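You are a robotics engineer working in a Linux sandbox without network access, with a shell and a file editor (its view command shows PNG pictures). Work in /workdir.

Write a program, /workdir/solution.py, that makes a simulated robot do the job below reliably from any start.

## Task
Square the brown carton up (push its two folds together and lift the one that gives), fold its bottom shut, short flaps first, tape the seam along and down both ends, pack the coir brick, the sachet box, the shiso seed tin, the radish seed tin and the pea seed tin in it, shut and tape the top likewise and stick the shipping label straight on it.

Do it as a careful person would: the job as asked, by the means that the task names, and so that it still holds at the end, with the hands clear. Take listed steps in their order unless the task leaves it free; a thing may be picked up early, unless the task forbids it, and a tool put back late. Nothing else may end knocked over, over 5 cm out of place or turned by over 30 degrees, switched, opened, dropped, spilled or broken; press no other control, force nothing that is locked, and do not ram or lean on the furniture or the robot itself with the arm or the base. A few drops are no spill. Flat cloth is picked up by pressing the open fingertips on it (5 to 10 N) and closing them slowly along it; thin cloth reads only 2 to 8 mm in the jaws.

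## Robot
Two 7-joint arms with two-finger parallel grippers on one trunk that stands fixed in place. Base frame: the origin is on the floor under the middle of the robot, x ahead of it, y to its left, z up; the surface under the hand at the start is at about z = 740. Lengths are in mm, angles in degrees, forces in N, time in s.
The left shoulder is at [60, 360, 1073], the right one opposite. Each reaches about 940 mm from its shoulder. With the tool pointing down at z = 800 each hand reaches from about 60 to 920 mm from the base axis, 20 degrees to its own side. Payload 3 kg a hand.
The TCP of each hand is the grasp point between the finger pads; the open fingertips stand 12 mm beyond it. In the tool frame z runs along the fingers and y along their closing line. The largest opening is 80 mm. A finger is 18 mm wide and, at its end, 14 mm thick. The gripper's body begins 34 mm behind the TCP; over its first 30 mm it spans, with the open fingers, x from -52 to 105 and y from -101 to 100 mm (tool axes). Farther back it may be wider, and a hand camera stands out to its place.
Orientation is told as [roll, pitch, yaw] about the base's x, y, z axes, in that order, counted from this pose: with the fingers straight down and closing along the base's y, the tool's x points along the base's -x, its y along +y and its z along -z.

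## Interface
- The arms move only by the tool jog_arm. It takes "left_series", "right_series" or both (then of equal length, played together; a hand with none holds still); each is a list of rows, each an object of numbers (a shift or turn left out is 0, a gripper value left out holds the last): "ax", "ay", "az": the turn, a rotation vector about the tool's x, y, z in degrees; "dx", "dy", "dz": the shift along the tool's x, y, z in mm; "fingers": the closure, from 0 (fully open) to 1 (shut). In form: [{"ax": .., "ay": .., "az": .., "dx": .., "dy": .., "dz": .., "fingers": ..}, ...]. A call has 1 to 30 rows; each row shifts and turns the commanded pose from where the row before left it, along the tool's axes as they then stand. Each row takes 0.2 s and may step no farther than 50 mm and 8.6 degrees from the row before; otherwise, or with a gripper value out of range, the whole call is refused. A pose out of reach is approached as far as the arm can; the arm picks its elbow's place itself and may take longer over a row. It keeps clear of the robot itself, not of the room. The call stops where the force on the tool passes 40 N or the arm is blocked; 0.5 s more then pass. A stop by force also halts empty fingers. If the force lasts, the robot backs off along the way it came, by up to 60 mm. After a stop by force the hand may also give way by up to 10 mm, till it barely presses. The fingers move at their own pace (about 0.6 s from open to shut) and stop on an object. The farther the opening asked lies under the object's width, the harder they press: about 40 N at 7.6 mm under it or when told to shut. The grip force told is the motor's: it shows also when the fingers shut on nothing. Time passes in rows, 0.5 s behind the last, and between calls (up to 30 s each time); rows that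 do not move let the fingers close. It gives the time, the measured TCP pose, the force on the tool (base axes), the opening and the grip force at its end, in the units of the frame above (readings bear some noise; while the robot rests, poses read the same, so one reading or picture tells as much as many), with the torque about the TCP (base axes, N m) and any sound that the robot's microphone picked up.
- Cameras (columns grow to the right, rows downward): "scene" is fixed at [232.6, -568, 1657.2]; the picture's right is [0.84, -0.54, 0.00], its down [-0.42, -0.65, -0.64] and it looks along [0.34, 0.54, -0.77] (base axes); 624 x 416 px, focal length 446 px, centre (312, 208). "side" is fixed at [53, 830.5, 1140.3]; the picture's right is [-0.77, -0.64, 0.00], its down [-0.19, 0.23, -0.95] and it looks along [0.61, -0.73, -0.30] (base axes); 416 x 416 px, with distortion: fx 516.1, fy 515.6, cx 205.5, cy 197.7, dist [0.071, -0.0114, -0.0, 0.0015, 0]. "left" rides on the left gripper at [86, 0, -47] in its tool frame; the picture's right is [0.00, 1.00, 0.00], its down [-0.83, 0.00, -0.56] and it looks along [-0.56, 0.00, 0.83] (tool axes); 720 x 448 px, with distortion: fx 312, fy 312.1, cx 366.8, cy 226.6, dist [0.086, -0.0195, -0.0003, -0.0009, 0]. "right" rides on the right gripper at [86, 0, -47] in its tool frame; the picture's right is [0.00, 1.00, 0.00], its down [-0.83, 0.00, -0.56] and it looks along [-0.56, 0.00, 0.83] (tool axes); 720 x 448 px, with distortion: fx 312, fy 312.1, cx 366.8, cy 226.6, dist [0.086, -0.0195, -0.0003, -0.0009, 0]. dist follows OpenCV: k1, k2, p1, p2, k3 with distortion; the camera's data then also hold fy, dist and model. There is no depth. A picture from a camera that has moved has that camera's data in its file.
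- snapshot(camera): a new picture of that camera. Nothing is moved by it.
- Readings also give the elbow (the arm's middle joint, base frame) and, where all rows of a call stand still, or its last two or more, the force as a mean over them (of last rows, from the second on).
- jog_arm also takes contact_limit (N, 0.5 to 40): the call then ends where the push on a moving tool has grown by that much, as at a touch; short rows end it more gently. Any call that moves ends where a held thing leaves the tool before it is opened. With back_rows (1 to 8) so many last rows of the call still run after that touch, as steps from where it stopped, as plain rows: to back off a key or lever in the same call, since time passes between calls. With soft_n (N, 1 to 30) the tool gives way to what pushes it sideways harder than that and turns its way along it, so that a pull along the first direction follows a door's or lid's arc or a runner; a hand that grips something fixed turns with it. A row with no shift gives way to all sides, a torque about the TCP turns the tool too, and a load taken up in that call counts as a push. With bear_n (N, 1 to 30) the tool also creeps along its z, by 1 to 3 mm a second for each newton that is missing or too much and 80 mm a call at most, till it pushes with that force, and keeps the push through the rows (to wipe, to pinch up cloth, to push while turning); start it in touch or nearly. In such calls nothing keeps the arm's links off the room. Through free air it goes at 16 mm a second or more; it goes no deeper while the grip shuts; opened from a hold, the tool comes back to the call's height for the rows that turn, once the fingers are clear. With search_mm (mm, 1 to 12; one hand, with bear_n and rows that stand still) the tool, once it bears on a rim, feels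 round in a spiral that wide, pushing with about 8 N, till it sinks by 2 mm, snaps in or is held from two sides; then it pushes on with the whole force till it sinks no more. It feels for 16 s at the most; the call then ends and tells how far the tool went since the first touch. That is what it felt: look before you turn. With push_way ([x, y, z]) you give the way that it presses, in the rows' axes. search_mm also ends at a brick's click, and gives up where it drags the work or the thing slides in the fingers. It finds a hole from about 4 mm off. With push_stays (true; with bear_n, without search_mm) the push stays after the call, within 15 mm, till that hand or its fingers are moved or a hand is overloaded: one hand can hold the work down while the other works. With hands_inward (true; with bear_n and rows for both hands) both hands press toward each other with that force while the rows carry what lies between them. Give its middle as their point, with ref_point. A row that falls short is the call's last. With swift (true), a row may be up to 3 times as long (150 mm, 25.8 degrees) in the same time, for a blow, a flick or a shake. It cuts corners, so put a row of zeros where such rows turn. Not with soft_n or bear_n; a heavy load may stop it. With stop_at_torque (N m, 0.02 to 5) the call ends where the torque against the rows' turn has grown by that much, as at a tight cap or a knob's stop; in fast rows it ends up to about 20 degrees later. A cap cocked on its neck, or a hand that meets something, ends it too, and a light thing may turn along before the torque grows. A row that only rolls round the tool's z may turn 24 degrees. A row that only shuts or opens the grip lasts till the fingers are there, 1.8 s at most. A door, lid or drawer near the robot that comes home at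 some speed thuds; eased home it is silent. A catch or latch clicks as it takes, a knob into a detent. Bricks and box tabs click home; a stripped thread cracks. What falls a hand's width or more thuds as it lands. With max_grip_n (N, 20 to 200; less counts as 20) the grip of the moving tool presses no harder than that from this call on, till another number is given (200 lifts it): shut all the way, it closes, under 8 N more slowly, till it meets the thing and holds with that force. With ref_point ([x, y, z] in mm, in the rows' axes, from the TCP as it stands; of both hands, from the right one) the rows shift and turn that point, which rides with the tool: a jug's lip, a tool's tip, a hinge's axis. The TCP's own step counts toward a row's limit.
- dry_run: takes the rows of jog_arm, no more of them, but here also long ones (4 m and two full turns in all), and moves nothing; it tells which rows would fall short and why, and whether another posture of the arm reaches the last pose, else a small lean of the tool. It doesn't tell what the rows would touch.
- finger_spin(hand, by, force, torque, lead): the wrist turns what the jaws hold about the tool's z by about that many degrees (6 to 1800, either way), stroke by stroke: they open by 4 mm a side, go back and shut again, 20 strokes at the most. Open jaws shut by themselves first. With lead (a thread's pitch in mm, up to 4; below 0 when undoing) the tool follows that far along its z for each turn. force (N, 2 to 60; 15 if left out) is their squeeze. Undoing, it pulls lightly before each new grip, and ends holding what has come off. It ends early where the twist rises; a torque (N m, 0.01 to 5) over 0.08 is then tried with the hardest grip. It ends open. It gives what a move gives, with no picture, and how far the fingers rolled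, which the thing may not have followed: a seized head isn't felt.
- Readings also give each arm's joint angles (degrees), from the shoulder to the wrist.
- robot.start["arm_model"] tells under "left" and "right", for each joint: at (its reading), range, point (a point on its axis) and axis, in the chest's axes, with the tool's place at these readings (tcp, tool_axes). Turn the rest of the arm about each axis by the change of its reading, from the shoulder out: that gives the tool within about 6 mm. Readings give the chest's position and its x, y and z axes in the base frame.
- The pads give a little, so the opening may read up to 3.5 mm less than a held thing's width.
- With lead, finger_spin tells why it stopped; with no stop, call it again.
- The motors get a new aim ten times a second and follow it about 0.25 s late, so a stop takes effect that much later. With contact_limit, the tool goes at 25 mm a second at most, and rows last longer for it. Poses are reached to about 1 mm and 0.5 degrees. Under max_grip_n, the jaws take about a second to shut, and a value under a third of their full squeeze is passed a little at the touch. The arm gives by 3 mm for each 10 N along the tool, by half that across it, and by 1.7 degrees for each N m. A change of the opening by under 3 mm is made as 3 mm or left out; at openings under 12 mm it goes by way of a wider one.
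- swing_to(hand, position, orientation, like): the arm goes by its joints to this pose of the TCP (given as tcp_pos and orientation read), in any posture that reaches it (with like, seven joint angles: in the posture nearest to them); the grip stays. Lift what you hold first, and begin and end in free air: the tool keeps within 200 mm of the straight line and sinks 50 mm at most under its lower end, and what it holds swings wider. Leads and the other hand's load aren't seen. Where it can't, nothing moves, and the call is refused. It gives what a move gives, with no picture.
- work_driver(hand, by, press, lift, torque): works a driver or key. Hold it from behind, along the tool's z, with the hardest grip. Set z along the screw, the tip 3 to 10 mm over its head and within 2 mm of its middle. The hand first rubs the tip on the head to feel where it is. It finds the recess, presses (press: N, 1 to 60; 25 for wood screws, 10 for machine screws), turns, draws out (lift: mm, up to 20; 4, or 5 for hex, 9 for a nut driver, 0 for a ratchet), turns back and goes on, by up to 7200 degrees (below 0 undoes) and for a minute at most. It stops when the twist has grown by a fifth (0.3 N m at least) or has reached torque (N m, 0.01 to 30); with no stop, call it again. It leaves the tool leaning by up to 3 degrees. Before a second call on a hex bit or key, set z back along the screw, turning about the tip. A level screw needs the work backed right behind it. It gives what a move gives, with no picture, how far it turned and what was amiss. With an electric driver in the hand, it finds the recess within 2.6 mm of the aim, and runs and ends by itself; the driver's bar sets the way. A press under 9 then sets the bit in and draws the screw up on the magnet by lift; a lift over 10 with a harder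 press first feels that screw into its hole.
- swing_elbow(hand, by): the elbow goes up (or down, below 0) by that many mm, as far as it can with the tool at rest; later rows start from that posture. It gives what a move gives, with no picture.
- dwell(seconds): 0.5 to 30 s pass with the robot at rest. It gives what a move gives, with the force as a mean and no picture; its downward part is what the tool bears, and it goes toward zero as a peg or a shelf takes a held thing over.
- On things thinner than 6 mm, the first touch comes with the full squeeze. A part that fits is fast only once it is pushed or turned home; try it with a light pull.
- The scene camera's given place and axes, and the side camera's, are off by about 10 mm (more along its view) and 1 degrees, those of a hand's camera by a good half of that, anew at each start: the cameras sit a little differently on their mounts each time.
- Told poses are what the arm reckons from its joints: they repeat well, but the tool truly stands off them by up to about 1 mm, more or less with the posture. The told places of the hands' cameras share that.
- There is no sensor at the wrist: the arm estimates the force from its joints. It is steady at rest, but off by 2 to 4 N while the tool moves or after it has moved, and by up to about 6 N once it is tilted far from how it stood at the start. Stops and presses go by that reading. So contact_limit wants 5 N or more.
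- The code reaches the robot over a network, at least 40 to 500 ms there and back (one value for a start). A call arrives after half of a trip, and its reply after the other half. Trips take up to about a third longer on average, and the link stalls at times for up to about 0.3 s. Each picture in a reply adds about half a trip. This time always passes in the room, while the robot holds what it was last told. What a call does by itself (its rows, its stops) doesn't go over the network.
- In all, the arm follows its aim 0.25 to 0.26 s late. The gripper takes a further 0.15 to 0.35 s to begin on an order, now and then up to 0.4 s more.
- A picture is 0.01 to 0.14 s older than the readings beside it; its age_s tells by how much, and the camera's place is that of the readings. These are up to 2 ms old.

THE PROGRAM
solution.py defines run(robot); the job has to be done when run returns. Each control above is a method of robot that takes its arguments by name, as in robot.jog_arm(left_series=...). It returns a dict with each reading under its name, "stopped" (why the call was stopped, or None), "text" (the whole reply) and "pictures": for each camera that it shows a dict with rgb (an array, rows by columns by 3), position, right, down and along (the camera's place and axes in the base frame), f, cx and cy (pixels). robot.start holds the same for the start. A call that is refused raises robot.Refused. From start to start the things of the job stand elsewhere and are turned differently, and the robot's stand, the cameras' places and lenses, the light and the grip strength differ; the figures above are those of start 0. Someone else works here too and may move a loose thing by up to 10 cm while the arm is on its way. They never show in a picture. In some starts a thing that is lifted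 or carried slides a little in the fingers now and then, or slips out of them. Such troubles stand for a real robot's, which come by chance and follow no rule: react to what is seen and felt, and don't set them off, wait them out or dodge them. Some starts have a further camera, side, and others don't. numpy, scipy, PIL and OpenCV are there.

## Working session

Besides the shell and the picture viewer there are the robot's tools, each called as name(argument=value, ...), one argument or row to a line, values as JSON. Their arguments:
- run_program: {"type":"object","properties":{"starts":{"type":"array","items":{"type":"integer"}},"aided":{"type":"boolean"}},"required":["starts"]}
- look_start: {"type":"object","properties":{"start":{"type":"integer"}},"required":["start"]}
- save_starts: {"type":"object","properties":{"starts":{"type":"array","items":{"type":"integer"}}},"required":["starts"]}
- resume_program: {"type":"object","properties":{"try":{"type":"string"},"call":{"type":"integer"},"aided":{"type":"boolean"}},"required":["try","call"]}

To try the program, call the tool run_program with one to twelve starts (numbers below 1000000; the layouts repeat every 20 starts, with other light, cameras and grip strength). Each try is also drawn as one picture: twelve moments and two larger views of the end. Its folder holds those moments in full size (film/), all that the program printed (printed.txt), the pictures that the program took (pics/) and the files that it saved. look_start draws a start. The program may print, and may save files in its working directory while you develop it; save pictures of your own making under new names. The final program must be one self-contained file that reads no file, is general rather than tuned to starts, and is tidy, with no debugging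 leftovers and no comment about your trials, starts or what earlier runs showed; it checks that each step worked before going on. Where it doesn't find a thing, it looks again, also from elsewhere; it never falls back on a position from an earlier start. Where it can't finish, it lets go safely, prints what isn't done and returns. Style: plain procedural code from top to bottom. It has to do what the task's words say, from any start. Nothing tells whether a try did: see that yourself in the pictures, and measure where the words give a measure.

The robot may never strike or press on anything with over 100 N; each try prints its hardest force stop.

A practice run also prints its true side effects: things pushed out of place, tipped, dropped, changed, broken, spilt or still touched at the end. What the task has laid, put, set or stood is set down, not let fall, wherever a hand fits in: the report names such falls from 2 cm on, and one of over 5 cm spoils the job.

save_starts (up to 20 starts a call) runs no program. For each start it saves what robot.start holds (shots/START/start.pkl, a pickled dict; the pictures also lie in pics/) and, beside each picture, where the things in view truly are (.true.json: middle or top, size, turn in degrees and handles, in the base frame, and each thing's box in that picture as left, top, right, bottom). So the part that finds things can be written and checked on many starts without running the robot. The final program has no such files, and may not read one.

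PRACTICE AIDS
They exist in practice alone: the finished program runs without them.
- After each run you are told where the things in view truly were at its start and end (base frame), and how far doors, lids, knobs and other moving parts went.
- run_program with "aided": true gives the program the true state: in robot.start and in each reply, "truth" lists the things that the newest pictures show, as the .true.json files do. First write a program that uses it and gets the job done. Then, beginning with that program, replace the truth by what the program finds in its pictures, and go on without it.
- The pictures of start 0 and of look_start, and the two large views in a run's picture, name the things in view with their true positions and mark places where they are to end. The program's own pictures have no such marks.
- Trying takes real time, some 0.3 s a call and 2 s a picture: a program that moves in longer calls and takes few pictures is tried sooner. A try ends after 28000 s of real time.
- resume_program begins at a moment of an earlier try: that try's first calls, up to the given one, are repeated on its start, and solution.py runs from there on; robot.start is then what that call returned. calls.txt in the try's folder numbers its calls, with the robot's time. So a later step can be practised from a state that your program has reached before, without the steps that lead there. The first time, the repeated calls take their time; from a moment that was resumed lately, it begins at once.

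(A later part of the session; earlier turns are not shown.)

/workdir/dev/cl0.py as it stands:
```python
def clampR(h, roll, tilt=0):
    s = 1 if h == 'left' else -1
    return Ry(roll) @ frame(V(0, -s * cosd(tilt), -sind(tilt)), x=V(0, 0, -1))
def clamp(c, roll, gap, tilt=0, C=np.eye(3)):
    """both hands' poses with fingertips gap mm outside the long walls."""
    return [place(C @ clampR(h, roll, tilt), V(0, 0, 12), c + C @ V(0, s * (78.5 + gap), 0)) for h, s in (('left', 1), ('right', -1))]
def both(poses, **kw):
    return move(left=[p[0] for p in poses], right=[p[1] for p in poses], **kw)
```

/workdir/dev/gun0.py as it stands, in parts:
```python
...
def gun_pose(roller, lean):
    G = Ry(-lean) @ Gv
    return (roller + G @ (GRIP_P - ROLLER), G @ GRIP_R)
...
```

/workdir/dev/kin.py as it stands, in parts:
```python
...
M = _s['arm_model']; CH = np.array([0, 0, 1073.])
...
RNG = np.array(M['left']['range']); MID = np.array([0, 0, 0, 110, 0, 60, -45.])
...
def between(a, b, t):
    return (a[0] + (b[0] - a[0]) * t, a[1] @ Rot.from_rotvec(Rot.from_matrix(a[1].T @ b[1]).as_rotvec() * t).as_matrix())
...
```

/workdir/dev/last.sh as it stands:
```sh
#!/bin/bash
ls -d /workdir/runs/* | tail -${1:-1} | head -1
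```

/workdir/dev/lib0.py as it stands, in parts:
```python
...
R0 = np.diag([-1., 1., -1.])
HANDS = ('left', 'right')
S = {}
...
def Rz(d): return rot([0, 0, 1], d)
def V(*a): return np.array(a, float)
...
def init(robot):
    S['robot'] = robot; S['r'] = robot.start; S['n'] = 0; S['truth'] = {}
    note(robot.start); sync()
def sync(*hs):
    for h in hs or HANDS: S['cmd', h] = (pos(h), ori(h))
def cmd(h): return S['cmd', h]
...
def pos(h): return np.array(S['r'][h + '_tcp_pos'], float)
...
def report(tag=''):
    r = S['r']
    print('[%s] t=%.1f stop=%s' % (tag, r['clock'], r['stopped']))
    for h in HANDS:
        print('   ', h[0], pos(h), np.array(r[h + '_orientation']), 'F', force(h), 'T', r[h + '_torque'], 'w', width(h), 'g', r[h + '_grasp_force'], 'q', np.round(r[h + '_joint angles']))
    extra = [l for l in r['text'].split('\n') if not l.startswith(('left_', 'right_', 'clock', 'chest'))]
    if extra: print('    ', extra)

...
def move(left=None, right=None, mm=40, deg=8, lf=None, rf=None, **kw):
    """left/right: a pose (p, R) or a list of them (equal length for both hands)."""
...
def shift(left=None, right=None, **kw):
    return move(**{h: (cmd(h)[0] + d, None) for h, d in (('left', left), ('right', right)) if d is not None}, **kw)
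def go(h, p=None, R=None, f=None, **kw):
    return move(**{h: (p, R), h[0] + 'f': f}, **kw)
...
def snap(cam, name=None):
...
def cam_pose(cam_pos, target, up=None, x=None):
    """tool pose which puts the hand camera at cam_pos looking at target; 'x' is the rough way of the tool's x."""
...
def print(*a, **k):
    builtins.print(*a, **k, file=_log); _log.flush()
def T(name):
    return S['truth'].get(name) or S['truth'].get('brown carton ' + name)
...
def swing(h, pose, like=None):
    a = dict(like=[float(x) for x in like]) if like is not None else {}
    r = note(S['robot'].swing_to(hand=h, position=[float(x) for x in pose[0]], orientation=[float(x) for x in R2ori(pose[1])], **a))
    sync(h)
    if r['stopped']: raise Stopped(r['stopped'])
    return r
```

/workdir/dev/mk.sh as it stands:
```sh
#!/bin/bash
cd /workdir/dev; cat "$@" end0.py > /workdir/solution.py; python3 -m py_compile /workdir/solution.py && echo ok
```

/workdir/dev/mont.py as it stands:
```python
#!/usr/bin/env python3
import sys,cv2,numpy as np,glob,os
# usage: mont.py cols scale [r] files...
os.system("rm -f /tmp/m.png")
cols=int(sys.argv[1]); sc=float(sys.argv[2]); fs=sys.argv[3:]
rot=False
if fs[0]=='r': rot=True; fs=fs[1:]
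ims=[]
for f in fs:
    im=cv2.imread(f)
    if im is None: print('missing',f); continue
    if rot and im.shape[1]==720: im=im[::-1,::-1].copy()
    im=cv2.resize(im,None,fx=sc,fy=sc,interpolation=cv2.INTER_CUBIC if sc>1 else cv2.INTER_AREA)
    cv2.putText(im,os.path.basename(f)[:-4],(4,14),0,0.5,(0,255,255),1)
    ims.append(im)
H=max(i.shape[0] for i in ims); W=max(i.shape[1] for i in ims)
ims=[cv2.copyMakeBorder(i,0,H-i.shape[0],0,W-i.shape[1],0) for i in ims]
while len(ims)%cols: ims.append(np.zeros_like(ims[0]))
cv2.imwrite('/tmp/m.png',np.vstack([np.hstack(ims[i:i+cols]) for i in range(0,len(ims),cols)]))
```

View /tmp/m.png

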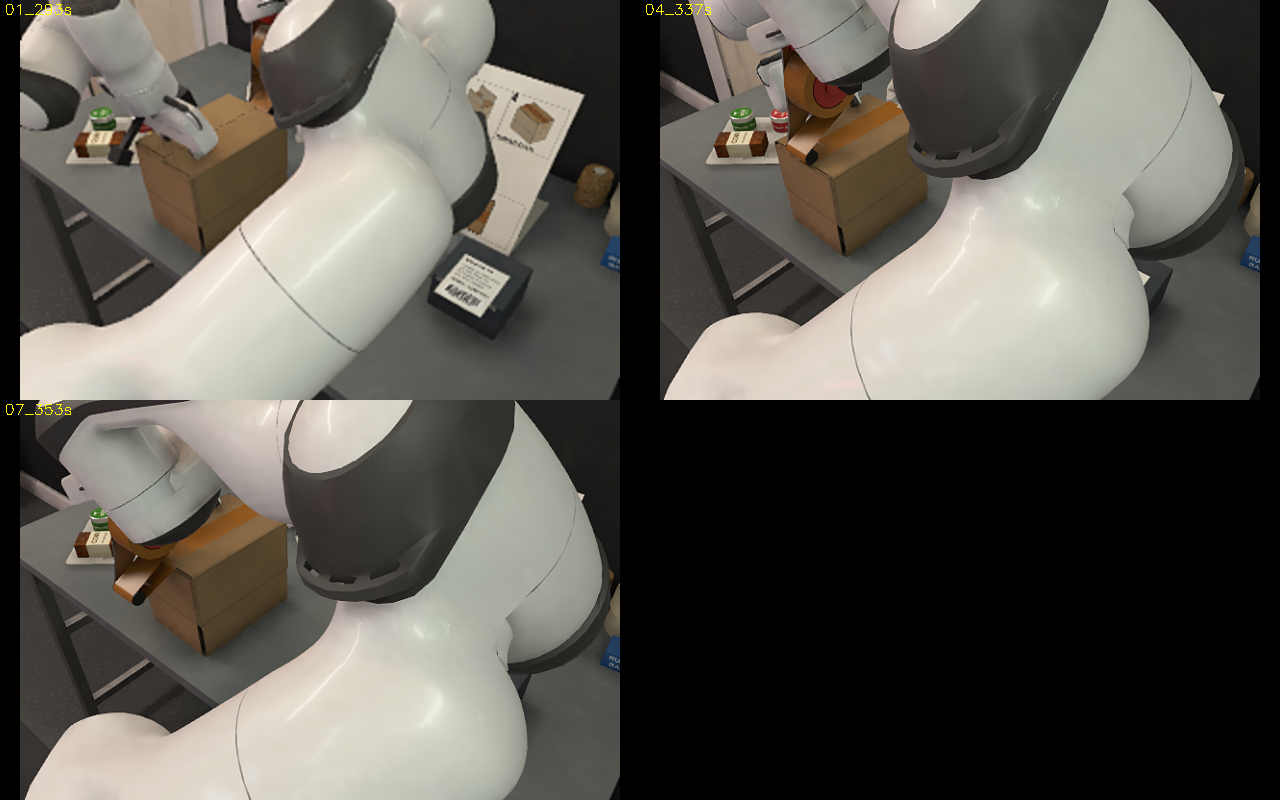

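```bash
cd /workdir/dev; cat > kin2.py <<'EOF'
from kin import *
import kin
AX={h:np.array([np.array(a)/np.linalg.norm(a) for a in M[h]['axis']]) for h in HANDS}
PT={h:np.array(M[h]['point'],float)+CH for h in HANDS}
def skew(a): return np.array([[0,-a[2],a[1]],[a[2],0,-a[0]],[-a[1],a[0],0]])
KK={h:[(skew(a),skew(a)@skew(a)) for a in AX[h]] for h in HANDS}
I3=np.eye(3)
def fk2(h,q):
    d=np.radians(q-np.array(M[h]['at'])); s=np.sin(d); c=1-np.cos(d)
    R=I3; t=np.zeros(3); pts=np.empty((7,3)); ax=np.empty((7,3))
    for i in range(7):
        p=PT[h][i]; pts[i]=R@p+t; ax[i]=R@AX[h][i]
        R=R@(I3+s[i]*KK[h][i][0]+c[i]*KK[h][i][1]); t=pts[i]-R@p
    return R@(np.array(M[h]['tcp'])+CH)+t, R@np.array(M[h]['tool_axes']).T, pts, ax
def jac(h,q,pose):
    p,R,pts,ax=fk2(h,q)
    E=pose[1]@R.T
    w=cv2.Rodrigues(E)[0].ravel()
    e=np.concatenate([(pose[0]-p)/300,w])
    r=(p-pts)/300
    J=np.vstack([ax[:,1]*r[:,2]-ax[:,2]*r[:,1],ax[:,2]*r[:,0]-ax[:,0]*r[:,2],ax[:,0]*r[:,1]-ax[:,1]*r[:,0],ax.T])
    return e,J
def step(h,pose,q,it=6,clip=True):
    for k in range(it):
        e,J=jac(h,q,pose)
        if abs(e).max()<1e-3: break
        q=q+np.degrees(np.clip(J.T@np.linalg.solve(J@J.T+1e-3*np.eye(6),e),-.4,.4))
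        if clip: q=np.clip(q,RNG[:,0],RNG[:,1])
    return q,np.linalg.norm(e)*300
def margin(q): return np.minimum(q-RNG[:,0],RNG[:,1]-q)
def dense(poses,mm=40,deg=8):
    out=[poses[0]]
    for a,b in zip(poses,poses[1:]):
        ang=np.degrees(np.linalg.norm(Rot.from_matrix(a[1].T@b[1]).as_rotvec()))
        n=max(1,int(np.ceil(max(ang/deg,np.linalg.norm(a[0]-b[0])/mm))))
        out+=[between(a,b,k/n) for k in range(1,n+1)]
    return out
def postures(h,pose,n=60,seed=0):
    rg=np.random.default_rng(seed); out=[]
    for k in range(n):
        q=RNG[:,0]+(RNG[:,1]-RNG[:,0])*rg.uniform(.1,.9,7)
        q,e=step(h,pose,q,40)
        if e<1 and margin(q).min()>3 and all(abs(q-o).max()>15 for o in out): out.append(q)
    return out
def follow(h,path,q):
    Q=[]
    for pose in path:
        q,e=step(h,pose,q,8,clip=False)
        if e>2: return None
        Q.append(q)
    return np.array(Q)
def best(h,poses,n=60,top=1,low=950):
    path=dense(poses); res=[]
    for q in postures(h,path[0],n):
        Q=follow(h,path,q)
        if Q is None: continue
        m=np.array([margin(x) for x in Q]).min(0)
        el=min(fk2(h,x)[2][3][2] for x in Q[::3])
        res.append((min(m.min(),(el-low)/3),int(m.argmin())+1,Q,abs(np.diff(Q,axis=0)).max()))
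    res.sort(key=lambda r:-r[0])
    return res[:top]
EOF
cat > k2.py <<'EOF'
from kin2 import *
exec(open('gun0.py').read())
def gp(o,psi,x,z,lean):
    p,R=gun_pose(V(x,0,z),lean); return (V(*o,0)+Rz(psi)@p, Rz(psi)@R)
from multiprocessing import Pool
def job(a):
    psi,o,top=a
    P=[gp(o,psi,126,top-45,-50),gp(o,psi,126,top,-50),gp(o,psi,100,top+12,-10),gp(o,psi,-60,top+12,10),gp(o,psi,-114,top+12,30),gp(o,psi,-126,top-10,50),gp(o,psi,-126,top-55,50)]
    s='psi %d o %s top %d: '%(psi,o,top)
    for m,j,Q,d in best('right',P,80):
        s+='m %.0f (j%d) step %.0f q0 %s q1 %s elbow %s %s'%(m,j,d,Q[0],Q[-1],fk2('right',Q[0])[2][3],fk2('right',Q[-1])[2][3])
    return s
with Pool(2) as p:
    for s in p.map(job,[(psi,o,top) for psi in (-20,-30,-40,-50,-65) for o in ((480,-60),(480,40),(600,110),(570,-80)) for top in (919,847)]): print(s)
EOF
export OMP_NUM_THREADS=1; time python3 k2.py
```

```text
psi -20 o (480, -60) top 919: m 9 (j5) step 11 q0 [-27.  50.  40.  85.  51.  63. -66.] q1 [   8.  -88.   97.  161.  155.   25. -117.] elbow [ 336. -442. 1227.] [-265. -326. 1076.]
psi -20 o (480, -60) top 847: m -7 (j5) step 11 q0 [-143.  -67.  124.   82.  119.  108.  -74.] q1 [   7.  -92.  110.  158.  171.   24. -119.] elbow [ 347. -227. 1154.] [-262. -322. 1035.]
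psi -20 o (480, 40) top 919: m 10 (j2) step 12 q0 [-135.  -59.  125.   82.  118.   99.  -66.] q1 [  -5.  -89.   96.  144.  150.   22. -112.] elbow [ 316. -198. 1193.] [-247. -248. 1068.]
psi -20 o (480, 40) top 847: m -6 (j5) step 11 q0 [-137.  -66.  128.   80.  121.   98.  -70.] q1 [  -8.  -87.  104.  140.  170.   19. -129.] elbow [ 330. -196. 1156.] [-242. -234. 1070.]
psi -20 o (600, 110) top 919: 
psi -20 o (600, 110) top 847: 
psi -20 o (570, -80) top 919: m -6 (j5) step 17 q0 [ -8.  68.  17.  44.  59.  81. -55.] q1 [  -6.  -52.   76.  160.  170.   33. -174.] elbow [ 383. -381. 1120.] [-168. -254. 1281.]
psi -20 o (570, -80) top 847: m -11 (j1) step 19 q0 [ 19.  91. -74.  38. 148. 105. -53.] q1 [ 175.  105.  -66.  160.  175.   43. -113.] elbow [ 384. -333. 1044.] [-229. -262.  956.]
psi -30 o (480, -60) top 919: m 15 (j5) step 8 q0 [-31.  40.  36.  99.  65.  59. -73.] q1 [  -3.  -83.   97.  148.  149.   13. -112.] elbow [ 302. -448. 1274.] [-249. -259. 1101.]
psi -30 o (480, -60) top 847: m 6 (j5) step 12 q0 [-140.  -60.  124.   97.  119.  104.  -78.] q1 [  -4.  -92.  108.  146.  158.   13. -107.] elbow [ 330. -220. 1192.] [-248. -260. 1034.]
psi -30 o (480, 40) top 919: m 17 (j5) step 8 q0 [-27.  44.  45.  98.  65.  47. -72.] q1 [ -18.  -78.   99.  128.  147.    4. -115.] elbow [ 319. -427. 1260.] [-213. -188. 1127.]
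psi -30 o (480, 40) top 847: m 2 (j5) step 11 q0 [-133.  -57.  128.   97.  121.   93.  -75.] q1 [ -19.  -85.  105.  125.  162.    4. -121.] elbow [ 308. -190. 1202.] [-212. -180. 1078.]
psi -30 o (600, 110) top 919: m 12 (j2) step 11 q0 [-145.  -74.  125.   53.  129.   84.  -52.] q1 [ -40.  -87.   97.  112.  141.   14. -106.] elbow [ 357. -233. 1117.] [-131.  -95. 1079.]
psi -30 o (600, 110) top 847: m 7 (j5) step 12 q0 [-147.  -80.  128.   48.  131.   82.  -55.] q1 [ -42.  -90.  102.  108.  157.   10. -118.] elbow [ 365. -243. 1077.] [-122.  -89. 1054.]
psi -30 o (570, -80) top 919: m 9 (j5) step 12 q0 [-153.  -64.  126.   72.  119.  101.  -63.] q1 [ -16.  -90.   95.  150.  155.   29. -118.] elbow [ 362. -279. 1168.] [-220. -193. 1067.]
psi -30 o (570, -80) top 847: m -5 (j5) step 10 q0 [-152.  -73.  123.   70.  126.  102.  -66.] q1 [ -17.  -93.  105.  147.  169.   27. -123.] elbow [ 371. -274. 1121.] [-216. -190. 1035.]
psi -40 o (480, -60) top 919: m 6 (j2) step 12 q0 [-132.  -46.  117.  113.  115.   98.  -77.] q1 [-11. -93. 101. 142. 116.  12. -70.] elbow [ 284. -223. 1267.] [-233. -220. 1041.]
psi -40 o (480, -60) top 847: m 12 (j2) step 11 q0 [-137.  -53.  122.  111.  120.   99.  -81.] q1 [-17. -87. 109. 133. 144.   1. -96.] elbow [ 310. -219. 1228.] [-220. -193. 1062.]
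psi -40 o (480, 40) top 919: m 23 (j2) step 16 q0 [-122.  -45.  118.  113.  121.   89.  -74.] q1 [-26. -75. 106. 127.  86.  -5. -51.] elbow [ 255. -186. 1269.] [-185. -152. 1132.]
psi -40 o (480, 40) top 847: m 18 (j5) step 10 q0 [-128.  -50.  126.  111.  124.   89.  -79.] q1 [ -33.  -80.  110.  110.  146.  -11. -108.] elbow [ 282. -185. 1237.] [-164. -124. 1100.]
psi -40 o (600, 110) top 919: m 25 (j6) step 16 q0 [-135.  -61.  126.   80.  128.   80.  -60.] q1 [-53. -73. 112. 101.  97.  -8. -73.] elbow [ 318. -194. 1185.] [ -66.  -66. 1138.]
psi -40 o (600, 110) top 847: m 17 (j2) step 7 q0 [-138.  -66.  130.   77.  131.   79.  -65.] q1 [ -56.  -82.  113.   90.  132.  -10. -101.] elbow [ 332. -197. 1150.] [ -55.  -54. 1086.]
psi -40 o (570, -80) top 919: m 12 (j2) step 13 q0 [-147.  -55.  125.   90.  117.   96.  -69.] q1 [ -26.  -87.   97.  137.  144.   15. -106.] elbow [ 337. -262. 1217.] [-189. -148. 1079.]
psi -40 o (570, -80) top 847: m 5 (j5) step 10 q0 [-148.  -64.  125.   89.  124.   98.  -72.] q1 [ -28.  -91.  105.  133.  159.   13. -113.] elbow [ 353. -254. 1170.] [-183. -144. 1044.]
psi -50 o (480, -60) top 919: m 13 (j6) step 8 q0 [-22.  18.  16. 123.  94.  59. -87.] q1 [ -32.  -68.  104.  117.  150.  -17. -122.] elbow [ 230. -404. 1348.] [-154. -134. 1171.]
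psi -50 o (480, -60) top 847: m 15 (j6) step 13 q0 [-133.  -46.  121.  124.  122.   94.  -85.] q1 [-33. -75. 115. 120. 130. -16. -90.] elbow [ 287. -223. 1264.] [-161. -125. 1120.]
psi -50 o (480, 40) top 919: m 4 (j2) step 12 q0 [ 66.  38. -68. 126. 124.  82. -77.] q1 [151.  95. -84. 122.  64.  16. -18.] elbow [ 219. -190. 1302.] [-175. -135. 1038.]
psi -50 o (480, 40) top 847: m 1 (j7) step 20 q0 [ 128.  -82. -116.   95. -152.  -23.  114.] q1 [134.  46. -65. 118. -82.  26.  92.] elbow [ 313. -566. 1084.] [ -61. -127. 1268.]
psi -50 o (600, 110) top 919: m 6 (j2) step 13 q0 [ 52.  50. -54.  98. 129.  73. -66.] q1 [126.  93. -84.  99.  60.  13. -18.] elbow [ 281. -184. 1237.] [ -60.  -57. 1050.]
psi -50 o (600, 110) top 847: m -2 (j2) step 25 q0 [-128.  -60.  126.   96.  137.   77.  -69.] q1 [ -54. -101.   98.   97.   64.   12.  -13.] elbow [ 297. -167. 1189.] [ -54.  -62. 1002.]
psi -50 o (570, -80) top 919: m 19 (j1) step 17 q0 [ 36.  45. -55. 106. 116.  88. -74.] q1 [ 141.   76.  -77.  122.  132.   -3. -100.] elbow [ 307. -263. 1264.] [-133. -103. 1133.]
psi -50 o (570, -80) top 847: m 14 (j2) step 10 q0 [-143.  -56.  124.  104.  125.   93.  -76.] q1 [ -40.  -85.  108.  119.  145.   -2. -103.] elbow [ 332. -243. 1211.] [-132.  -96. 1074.]
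psi -65 o (480, -60) top 919: m 16 (j6) step 7 q0 [  95.  -72. -111.  124. -129.  -14.   92.] q1 [105.  16. -34. 123. -88.  57.  82.] elbow [ 166. -661. 1143.] [  63. -198. 1357.]
psi -65 o (480, -60) top 847: m 17 (j2) step 16 q0 [ -83.   82.   63.  121. -133.  -12.   86.] q1 [  20.   39.   60.  123. -116.   91.   83.] elbow [ 171. -667. 1078.] [ 254. -214. 1292.]
psi -65 o (480, 40) top 919: m 10 (j7) step 8 q0 [ 101.  -83. -103.  127. -146.    3.  107.] q1 [118.  39. -51. 103. -65.  45.  70.] elbow [ 199. -655. 1090.] [   6. -118. 1285.]
psi -65 o (480, 40) top 847: m 4 (j2) step 10 q0 [ -79.   95.   70.  124. -150.    4.   98.] q1 [  31.   54.   58.  103. -121.   96.   74.] elbow [ 196. -652. 1020.] [ 264. -155. 1225.]
psi -65 o (600, 110) top 919: m 3 (j2) step 7 q0 [ -58.   96.   80.  107. -124.    9.   79.] q1 [  33.   64.   61.   75. -130.   86.   55.] elbow [ 293. -584. 1027.] [ 275. -137. 1177.]
psi -65 o (600, 110) top 847: m 4 (j2) step 7 q0 [ -54.   95.   73.   98. -142.    1.   97.] q1 [  35.   68.   56.   74. -131.   84.   60.] elbow [ 306. -568. 1021.] [ 274. -125. 1148.]
psi -65 o (570, -80) top 919: m 6 (j2) step 20 q0 [-130.  -36.  114.  126.  123.   80.  -78.] q1 [-45. -93.  97. 122.  61.  15. -16.] elbow [ 255. -247. 1309.] [-107.  -80. 1048.]
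psi -65 o (570, -80) top 847: m 3 (j6) step 14 q0 [ -62.   71.   50.  101. -113.  -29.   83.] q1 [   5.   49.   67.  122. -129.   90.   76.] elbow [ 266. -607. 1127.] [ 312. -264. 1257.]
real	0m7.328s
user	0m13.921s
sys	0m0.069s
```

```bash
cd /workdir; cat > dev/e29.py <<'EOF'
def gp(o,psi,x,z,lean):
    p,R=gun_pose(V(x,0,z),lean); return (V(*o,0)+Rz(psi)@p, Rz(psi)@R)
def extra():
    return [l[:230] for l in S['r']['text'].split('\n') if not l.startswith(('left_', 'right_', 'clock', 'chest', 'left joints', 'right joints'))] or ''
def run(robot):
    init(robot)
    shift(left=V(0,0,100)); go('left', V(500,600,1100), R0)
    go('right', cmd('right')[0]+V(-100,0,100))
    for psi,o,top,like in ((-38,(560,20),919,[-30,42,40,95,68,55,-72]),(-38,(480,-60),847,[-30,42,40,95,68,55,-72]),(-38,(480,40),847,[-30,42,40,95,68,55,-72]),(-38,(600,110),847,[-30,42,40,95,68,55,-72]),(-38,(570,-80),847,[-30,42,40,95,68,55,-72])):
        print('==',psi,o,top)
        try: swing('right', gp(o,psi,126,top+60,-45), like)
        except robot.Refused as e: print(e); continue
        print('swung', np.round(S['r']['right_joint angles']))
        for a in ((126,top-45,-45),(126,top,-45),(100,top+12,-10),(-60,top+12,10),(-114,top+12,30),(-126,top-10,48),(-126,top-55,48),(-126,top-55,30),(-126,top+60,30),(0,top+60,0),(126,top+60,-30)):
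            t=S['r']['clock']; move(right=gp(o,psi,*a),mm=20,deg=5)
            print(a, 'dt %.1f'%(S['r']['clock']-t), np.round(S['r']['right_joint angles']), np.round(S['r']['right_elbow']), 'err', pos('right')-cmd('right')[0], extra())
            if extra(): sync()
EOF
cd dev; ./mk.sh lib0.py cl0.py fl0.py gun0.py e29.py
```

```text
ok
```

resume_program(
  try="036_start16",
  call=12,
  aided=true,
)

```text
start 16: the program ran to its end; ended at 177 s after 63 calls; force stops 0; side effects: kit gun is still touched; picture: runs/039_start16/film.png
truly, at the start (base frame, mm): brown carton middle [560.0, 105.0, 742.0], turned -90.0 degrees; coir brick middle [514.0, 429.0, 763.0], turned 44.0 degrees; brown carton inside top [515.0, 105.0, 818.0], turned -90.0 degrees; sachet box middle [606.0, 323.0, 761.0], turned 37.0 degrees; shiso seed tin middle [691.0, 368.0, 766.0], turned 33.0 degrees; radish seed tin middle [631.0, 438.0, 766.0], turned 43.0 degrees; pea seed tin middle [571.0, 507.0, 766.0], turned 53.0 degrees; shipping label middle [622.0, -400.0, 815.0], turned -90.0 degrees; brown carton back bottom flap middle [471.0, -45.0, 751.0], turned to 0.0 degrees (shut 90.0, open 0.0); brown carton right bottom flap middle [475.0, -80.0, 744.0], turned to -0.0 degrees (shut 90.0, open 0.0); brown carton back wall middle [560.0, -45.0, 751.0], turned to 178.0 degrees (shut 90.0, open 0.0); brown carton right wall middle [560.0, -80.0, 744.0], turned to 2.0 degrees (shut 90.0, open 0.0); picking board middle [595.0, 406.0, 743.0], turned 41.0 degrees; brown carton back top flap middle [649.0, -45.0, 751.0], turned to 0.0 degrees (shut 90.0, open 0.0); brown carton right top flap middle [645.0, -80.0, 744.0], turned to -0.0 degrees (shut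 90.0, open 0.0); brown carton front bottom flap middle [471.0, 105.0, 742.0], turned to 0.0 degrees (shut 90.0, open 0.0)
truly, at the end (base frame, mm): brown carton middle [560.0, 105.0, 742.0], turned -90.0 degrees; coir brick middle [514.0, 429.0, 763.0], turned 44.0 degrees; brown carton inside top [515.0, 105.0, 818.0], turned -90.0 degrees; sachet box middle [606.0, 323.0, 761.0], turned 37.0 degrees; shiso seed tin middle [691.0, 368.0, 766.0], turned 33.0 degrees; radish seed tin middle [631.0, 438.0, 766.0], turned 43.0 degrees; pea seed tin middle [571.0, 507.0, 766.0], turned 53.0 degrees; shipping label middle [622.0, -400.0, 815.0], turned -90.0 degrees; red tape gun middle [758.0, -226.0, 1005.0], turned 141.0 degrees; carton leaflet middle [904.0, -187.0, 873.0], turned -91.0 degrees; label feeder middle [655.0, -400.0, 777.0], turned -90.0 degrees; brown carton back top flap middle [649.0, -44.0, 751.0], turned to 0.0 degrees (shut 90.0, open 0.0); picking board middle [595.0, 406.0, 743.0], turned 41.0 degrees; brown carton back wall middle [560.0, -44.0, 751.0], turned to 178.0 degrees (shut 90.0, open 0.0)
truly, parts that move: brown carton back bottom flap turns from 90 (shut) to 0 (open) degrees: 0 at the start, 0 to 0 on the way, 0 at the end; brown carton right bottom flap turns from 90 (shut) to 0 (open) degrees: -0 at the start, -0 to -0 on the way, -0 at the end; brown carton back wall turns from 90 (shut) to 0 (open) degrees: 178 at the start, 178 to 178 on the way, 178 at the end; brown carton right wall turns from 90 (shut) to 0 (open) degrees: 2 at the start, 2 to 2 on the way, 2 at the end; brown carton back top flap turns from 90 (shut) to 0 (open) degrees: 0 at the start, 0 to 0 on the way, 0 at the end; brown carton right top flap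 turns from 90 (shut) to 0 (open) degrees: -0 at the start, -0 to -0 on the way, -0 at the end; brown carton front bottom flap turns from 90 (shut) to 0 (open) degrees: 0 at the start, 0 to 0 on the way, 0 at the end; brown carton left wall turns from 90 (shut) to 0 (open) degrees: 2 at the start, 2 to 2 on the way, 2 at the end
```

```bash
cd /workdir/dev; d=$(./last.sh); cut -c1-330 $d/log.txt | head -80
```

```text
== -38 (560, 20) 919
swung [-25.  34.  40.  92.  66.  47. -63.]
(126, 874, -45) dt 2.9 [-25.  42.  39.  93.  69.  44. -73.] [ 318. -422. 1263.] err [-1.2 -0.2  1. ] 
(126, 919, -45) dt 1.4 [-25.  38.  39.  94.  68.  46. -69.] [ 305. -417. 1282.] err [-1.2  0.1 -0.1] 
(100, 931, -10) dt 2.5 [-25.  12.  49. 113.  84.  25. -96.] [ 195. -354. 1370.] err [-0.7 -0.8  1.2] 
(-60, 931, 10) dt 3.5 [ -18.   -3.   66.  118.  142.    2. -150.] [ 101. -294. 1390.] err [-0.8  0.3  2.7] 
(-114, 931, 30) dt 2.2 [ -35.  -41.   90.  120.  143.    3. -131.] [ -63. -175. 1312.] err [0.1 0.5 3.2] 
(-126, 909, 48) dt 1.7 [ -35.  -56.   95.  120.  144.    2. -127.] [-112. -141. 1244.] err [ 21.  -16.6  25.3] ["right hand out of reach, approached as far as the arm can: row 4 (row 4: the arm would meet the robot's body; short by 17.0 mm and 4.0 degrees)"]
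(-126, 864, 48) dt 1.8 [ -36.  -56.   96.  117.  160.    0. -145.] [-107. -137. 1243.] err [ 15.6 -12.3  51.9] ["right hand out of reach, approached as far as the arm can: row 2 (row 2: the arm would meet the robot's body; short by 18.0 mm and 2.0 degrees)"]
(-126, 864, 30) dt 1.5 [ -38.  -53.   96.  123.  152.   10. -129.] [ -95. -138. 1255.] err [-0.1 -0.  -0.6] 
(-126, 979, 30) dt 2.2 [ -30.  -34.   89.  118.  130.   -4. -125.] [ -49. -200. 1336.] err [-1.   0.7 -0. ] 
(0, 979, 0) dt 3.2 [ -19.   -7.   55.  122.   98.   17. -101.] [  92. -300. 1392.] err [-1.1  0.6  0.6] 
(126, 979, -30) dt 3.3 [-25.  23.  41. 100.  70.  40. -73.] [ 246. -386. 1340.] err [-1.5  0.4  1.1] 
== -38 (480, -60) 847
swung [-38.  25.  40. 112.  75.  54. -79.]
(126, 802, -45) dt 2.2 [-35.  38.  38. 111.  76.  50. -89.] [ 289. -461. 1283.] err [-0.5  1.  -0.4] 
(126, 847, -45) dt 1.6 [-36.  32.  39. 112.  76.  51. -85.] [ 270. -451. 1306.] err [-0.9  1.3 -0.8] 
(100, 859, -10) dt 2.6 [ -36.   -2.   49.  134.  103.   41. -116.] [ 133. -336. 1390.] err [-0.7  0.6 -0.5] 
(-60, 859, 10) dt 3.3 [ -17.  -36.   64.  149.  139.   28. -126.] [ -68. -244. 1350.] err [-0.7  1.1  0.1] 
(-114, 859, 30) dt 2.3 [ -14.  -60.   85.  145.  150.   14. -119.] [-182. -212. 1235.] err [-0.1  1.2  0.7] 
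(-126, 837, 48) dt 2.7 [-10. -94. 100. 146. 130.  20. -77.] [-235. -224. 1035.] err [ 15.1 -11.   17.1] ["right hand out of reach, approached as far as the arm can: row 4 (row 4: the arm would meet the robot's body; short by 9.0 mm and 2.0 degrees)"]
(-126, 792, 48) dt 1.2 [ -9. -99. 103. 145. 130.  20. -73.] [-233. -231. 1007.] err [10.6 -7.1 41.4] ["right hand out of reach, approached as far as the arm can: row 2 (row 2: the arm would meet the robot's body; short by 10.0 mm and 1.0 degrees)"]
(-126, 792, 30) dt 1.5 [-14. -90. 100. 148. 147.  26. -87.] [-227. -204. 1062.] err [-0.2 -0.1  0.1] 
(-126, 907, 30) dt 2.2 [-12. -76.  82. 148. 125.  23. -87.] [-221. -218. 1160.] err [-0.5 -0.5  0.1] 
(0, 907, 0) dt 3.2 [-42. -52.  64. 148. 120.  58. -99.] [ -58. -154. 1297.] err [-0.3  0.3  0.8] 
(126, 907, -30) dt 3.3 [-111.  -29.  104.  120.  104.   79.  -90.] [ 196. -231. 1341.] err [-0.5  0.9  1.4] 
== -38 (480, 40) 847
swung [-31.  28.  46. 111.  80.  43. -80.]
(126, 802, -45) dt 2.1 [-28.  41.  42. 109.  82.  40. -91.] [ 308. -430. 1274.] err [-0.3  1.   1.2] 
(126, 847, -45) dt 1.5 [-29.  35.  44. 110.  81.  42. -86.] [ 289. -423. 1298.] err [-0.5  1.3  0.1] 
(100, 859, -10) dt 2.5 [ -27.    8.   54.  126.  110.   25. -120.] [ 170. -340. 1380.] err [-0.5  0.8  1. ] 
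(-60, 859, 10) dt 3.4 [ -29.  -20.   82.  131.  158.   13. -149.] [  15. -242. 1374.] err [-0.6  0.3  1.9] 
(-114, 859, 30) dt 2.4 [ -28.  -54.   95.  124.  158.    3. -130.] [-132. -165. 1252.] err [-1.1 -0.   2. ] 
(-126, 837, 48) dt 1.1 [ -28.  -54.   95.  124.  157.    3. -130.] [-131. -164. 1252.] err [ 52.1 -41.5  55.8] ["right hand out of reach, approached as far as the arm can: row 1 (row 1: the arm would meet the robot's body; short by 16.0 mm and 3.0 degrees)"]
(-126, 792, 48) dt 1.0 [ -28.  -54.   95.  124.  157.    3. -130.] [-131. -164. 1252.] err [ 51.8 -41.  100.9] ["right hand out of reach, approached as far as the arm can: row 1 (row 1: the arm would meet the robot's body; short by 17.0 mm and 3.0 degrees)"]
(-126, 792, 30) dt 1.1 [ -28.  -54.   95.  124.  157.    3. -130.] [-131. -164. 1252.] err [ 7.9 -6.7 68.7] ["right hand out of reach, approached as far as the arm can: row 1 (row 1: the arm would meet the robot's body; short by 17.0 mm and 0.0 degrees)"]
(-126, 907, 30) dt 1.5 [ -25.  -49.   93.  122.  144.   -2. -120.] [-124. -182. 1276.] err [0.  0.2 0.1] 
(0, 907, 0) dt 3.3 [ -29.  -20.   69.  133.  124.   24. -114.] [  25. -253. 1379.] err [ 0.1 -0.6 -1.1] 
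(126, 907, -30) dt 3.3 [-37.  19.  56. 117.  85.  34. -91.] [ 218. -393. 1357.] err [-1.1  0.  -0.3] 
== -38 (600, 110) 847
swung [-15.  50.  42.  79.  60.  37. -62.]
(126, 802, -45) dt 2.1 [-14.  61.  41.  76.  61.  35. -70.] [ 370. -380. 1174.] err [-0.5 -0.7 -1. ] 
(126, 847, -45) dt 1.5 [-14.  56.  42.  78.  60.  36. -67.] [ 361. -380. 1198.] err [-0.1  0.4 -1.4] 
(100, 859, -10) dt 2.5 [ -16.   39.   57.   99.   73.    4. -100.] [ 304. -359. 1290.] err [-0.  -1.2 -1.2] 
(-60, 859, 10) dt 4.0 [  57.   19.  -10.  100.  163.    4. -171.] [ 170. -216. 1345.] err [ 0.7 -1.8 -0.9] 
(-114, 859, 30) dt 2.4 [ 120.   48.  -68.  100.  162.    1. -146.] [  -0. -100. 1261.] err [-0.4 -2.3 -0.3] 
(-126, 837, 48) dt 1.8 [ 126.   70.  -72.   95.  154.   -4. -130.] [ -56.  -66. 1157.] err [ 8.8 -9.2  8.9] ['right hand out of reach, approached as far as the arm can: row 5 (row 5: the arm would meet the other arm; short by 15.0 mm and 3.0 degrees)']
(-126, 792, 48) dt 2.4 [ 126.   73.  -72.   93.  160.   -5. -135.] [ -56.  -62. 1140.] err [ 5.6 -5.5 33.8] ['right hand out of reach, approached as far as the arm can: row 2 (row 2: the arm would meet the other arm; short by 16.0 mm and 1.0 degrees)']
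(-126, 792, 30) dt 1.7 [ 125.   68.  -72.  102.  152.    8. -118.] [ -47.  -67. 1169.] err [-0.7  0.3 -0.2] 
(-126, 907, 30) dt 2.1 [ 125.   50.  -71.  102.  129.    0. -111.] [ -24. -104. 1258.] err [-0.4 -0.8  0.5] 
(0, 907, 0) dt 3.2 [  99.   32.  -68.  108.  117.   30. -100.] [ 106. -158. 1326.] err [-0.2 -0.2 -0.1] 
(126, 907, -30) dt 3.4 [ 55.  47. -56.  87. 115.  67. -74.] [ 266. -182. 1253.] err [ 0.3  0.2 -0.7] 
== -38 (570, -80) 847
swung [-31.  40.  36.  91.  63.  54. -69.]
(126, 802, -45) dt 2.1 [-30.  50.  34.  89.  64.  51. -77.] [ 332. -462. 1222.] err [0.1 0.7 0.1] 
(126, 847, -45) dt 1.7 [-30.  46.  35.  90.  64.  53. -74.] [ 320. -458. 1245.] err [ 0.3  1.  -0. ] 
(100, 859, -10) dt 2.6 [ -34.   17.   48.  118.   87.   32. -110.] [ 214. -392. 1359.] err [-0.   0.5  0. ] 
(-60, 859, 10) dt 3.3 [ -27.  -15.   62.  138.  135.   24. -141.] [  53. -275. 1388.] err [1.4 0.5 1.4] 
(-114, 859, 30) dt 2.3 [ -29.  -45.   83.  140.  158.   19. -146.] [ -91. -184. 1303.] err [0.6 1.4 1.2] 
(-126, 837, 48) dt 1.4 [ -29.  -62.   91.  139.  162.   18. -139.] [-145. -152. 1218.] err [ 26.5 -17.8  27.8] ["right hand out of reach, approached as far as the arm can: row 3 (row 3: the arm would meet the robot's body; short by 6.0 mm and 1.0 degrees)"]
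(-126, 792, 48) dt 1.1 [ -29.  -63.   91.  139.  162.   18. -139.] [-146. -152. 1217.] err [ 26.  -18.2  71.8] ["right hand out of reach, approached as far as the arm can: row 1 (row 1: the arm would meet the robot's body; short by 19.0 mm and 2.0 degrees)"]
(-126, 792, 30) dt 1.6 [ -33.  -65.   95.  143.  162.   28. -129.] [-138. -133. 1199.] err [-0.4  0.9  0.6] 
(-126, 907, 30) dt 2.0 [ -24.  -54.   79.  140.  140.   19. -123.] [-130. -185. 1273.] err [-1.4  0.7  0.1] 
(0, 907, 0) dt 3.4 [ -48.  -18.   68.  133.  110.   40. -113.] [  69. -257. 1383.] err [-1.  -0.3  1.1] 
(126, 907, -30) dt 3.2 [-43.  33.  52. 102.  60.  40. -79.] [ 263. -458. 1310.] err [-0.8  1.2  2.6] 
```

```bash
cd /workdir; cat > dev/e30.py <<'EOF'
def run(robot):
    init(robot)
    shift(left=V(0,0,150)); go('right', cmd('right')[0]+V(0,-200,100))
    swing('left', cam_pose(V(520,200,1150),V(0,0,1000),x=[0,0,1])); p=snap('left','l0')
    move(left=cam_pose(V(500,-30,1150),V(0,0,1000),x=[0,0,1])); p=snap('left','l1'); report()
EOF
cd dev; ./mk.sh lib0.py cl0.py fl0.py gun0.py e30.py
```

```text
ok
```

resume_program(
  try="036_start16",
  call=12,
)

```text
start 16: the program ran to its end; ended at 41 s after 6 calls; force stops 0; side effects: kit gun is still touched; picture: runs/040_start16/film.png
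truly, at the start (base frame, mm): brown carton middle [560.0, 105.0, 742.0], turned -90.0 degrees; coir brick middle [514.0, 429.0, 763.0], turned 44.0 degrees; brown carton inside top [515.0, 105.0, 818.0], turned -90.0 degrees; sachet box middle [606.0, 323.0, 761.0], turned 37.0 degrees; shiso seed tin middle [691.0, 368.0, 766.0], turned 33.0 degrees; radish seed tin middle [631.0, 438.0, 766.0], turned 43.0 degrees; pea seed tin middle [571.0, 507.0, 766.0], turned 53.0 degrees; shipping label middle [622.0, -400.0, 815.0], turned -90.0 degrees; brown carton back bottom flap middle [471.0, -45.0, 751.0], turned to 0.0 degrees (shut 90.0, open 0.0); brown carton right bottom flap middle [475.0, -80.0, 744.0], turned to -0.0 degrees (shut 90.0, open 0.0); brown carton back wall middle [560.0, -45.0, 751.0], turned to 178.0 degrees (shut 90.0, open 0.0); brown carton right wall middle [560.0, -80.0, 744.0], turned to 2.0 degrees (shut 90.0, open 0.0); picking board middle [595.0, 406.0, 743.0], turned 41.0 degrees; brown carton back top flap middle [649.0, -45.0, 751.0], turned to 0.0 degrees (shut 90.0, open 0.0); brown carton right top flap middle [645.0, -80.0, 744.0], turned to -0.0 degrees (shut 90.0, open 0.0); brown carton front bottom flap middle [471.0, 105.0, 742.0], turned to 0.0 degrees (shut 90.0, open 0.0)
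truly, at the end (base frame, mm): brown carton middle [560.0, 105.0, 742.0], turned -90.0 degrees; coir brick middle [514.0, 429.0, 763.0], turned 44.0 degrees; brown carton inside top [515.0, 105.0, 818.0], turned -90.0 degrees; sachet box middle [606.0, 323.0, 761.0], turned 37.0 degrees; shiso seed tin middle [691.0, 368.0, 766.0], turned 33.0 degrees; radish seed tin middle [631.0, 438.0, 766.0], turned 43.0 degrees; pea seed tin middle [571.0, 507.0, 766.0], turned 53.0 degrees; shipping label middle [622.0, -400.0, 815.0], turned -90.0 degrees; red tape gun middle [709.0, -312.0, 1090.0], turned 158.0 degrees; brown carton back bottom flap middle [471.0, -44.0, 751.0], turned to 0.0 degrees (shut 90.0, open 0.0); brown carton right bottom flap middle [475.0, -80.0, 744.0], turned to -0.0 degrees (shut 90.0, open 0.0); brown carton back wall middle [560.0, -44.0, 751.0], turned to 178.0 degrees (shut 90.0, open 0.0); brown carton right wall middle [560.0, -80.0, 744.0], turned to 2.0 degrees (shut 90.0, open 0.0); brown carton front bottom flap middle [471.0, 105.0, 742.0], turned to 0.0 degrees (shut 90.0, open 0.0); brown carton left bottom flap middle [475.0, 141.0, 748.0], turned to 0.0 degrees (shut 90.0, open 0.0); label feeder middle [655.0, -400.0, 777.0], turned -90.0 degrees
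truly, parts that move: brown carton back bottom flap turns from 90 (shut) to 0 (open) degrees: 0 at the start, 0 to 0 on the way, 0 at the end; brown carton right bottom flap turns from 90 (shut) to 0 (open) degrees: -0 at the start, -0 to -0 on the way, -0 at the end; brown carton back wall turns from 90 (shut) to 0 (open) degrees: 178 at the start, 178 to 178 on the way, 178 at the end; brown carton right wall turns from 90 (shut) to 0 (open) degrees: 2 at the start, 2 to 2 on the way, 2 at the end; brown carton back top flap turns from 90 (shut) to 0 (open) degrees: 0 at the start, 0 to 0 on the way, 0 at the end; brown carton right top flap turns from 90 (shut) to 0 (open) degrees: -0 at the start, -0 to -0 on the way, -0 at the end; brown carton front bottom flap turns from 90 (shut) to 0 (open) degrees: 0 at the start, 0 to 0 on the way, 0 at the end; brown carton left wall turns from 90 (shut) to 0 (open) degrees: 2 at the start, 2 to 2 on the way, 2 at the end
```

```bash
cd /workdir/dev; d=$(./last.sh); cut -c1-230 $d/log.txt | head -8; ./mont.py 2 1 $d/l0.png $d/l1.png
```

```text
[] t=40.2 stop=None
    l [ 430.2  -25.2 1082.1] [180.   72.7 176.7] F [ 0.2 -1.   1.8] T [0.23, -0.4, 0.1] w 64.0 g 0.0 q [ 40.  54. -19.  68.  74. 160.  50.]
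    r [ 691.8 -311.1 1152.7] [  0.4 -64.   89.6] F [-0.1 -0.2 -2.3] T [-0.1, 0.24, -0.08] w 21.9 g 20.3 q [  13.   21.  -31.   93.   70.   98. -118.]
     ["left joints allow a turn about the tool's z of: [270.0, -70.0]"]
```

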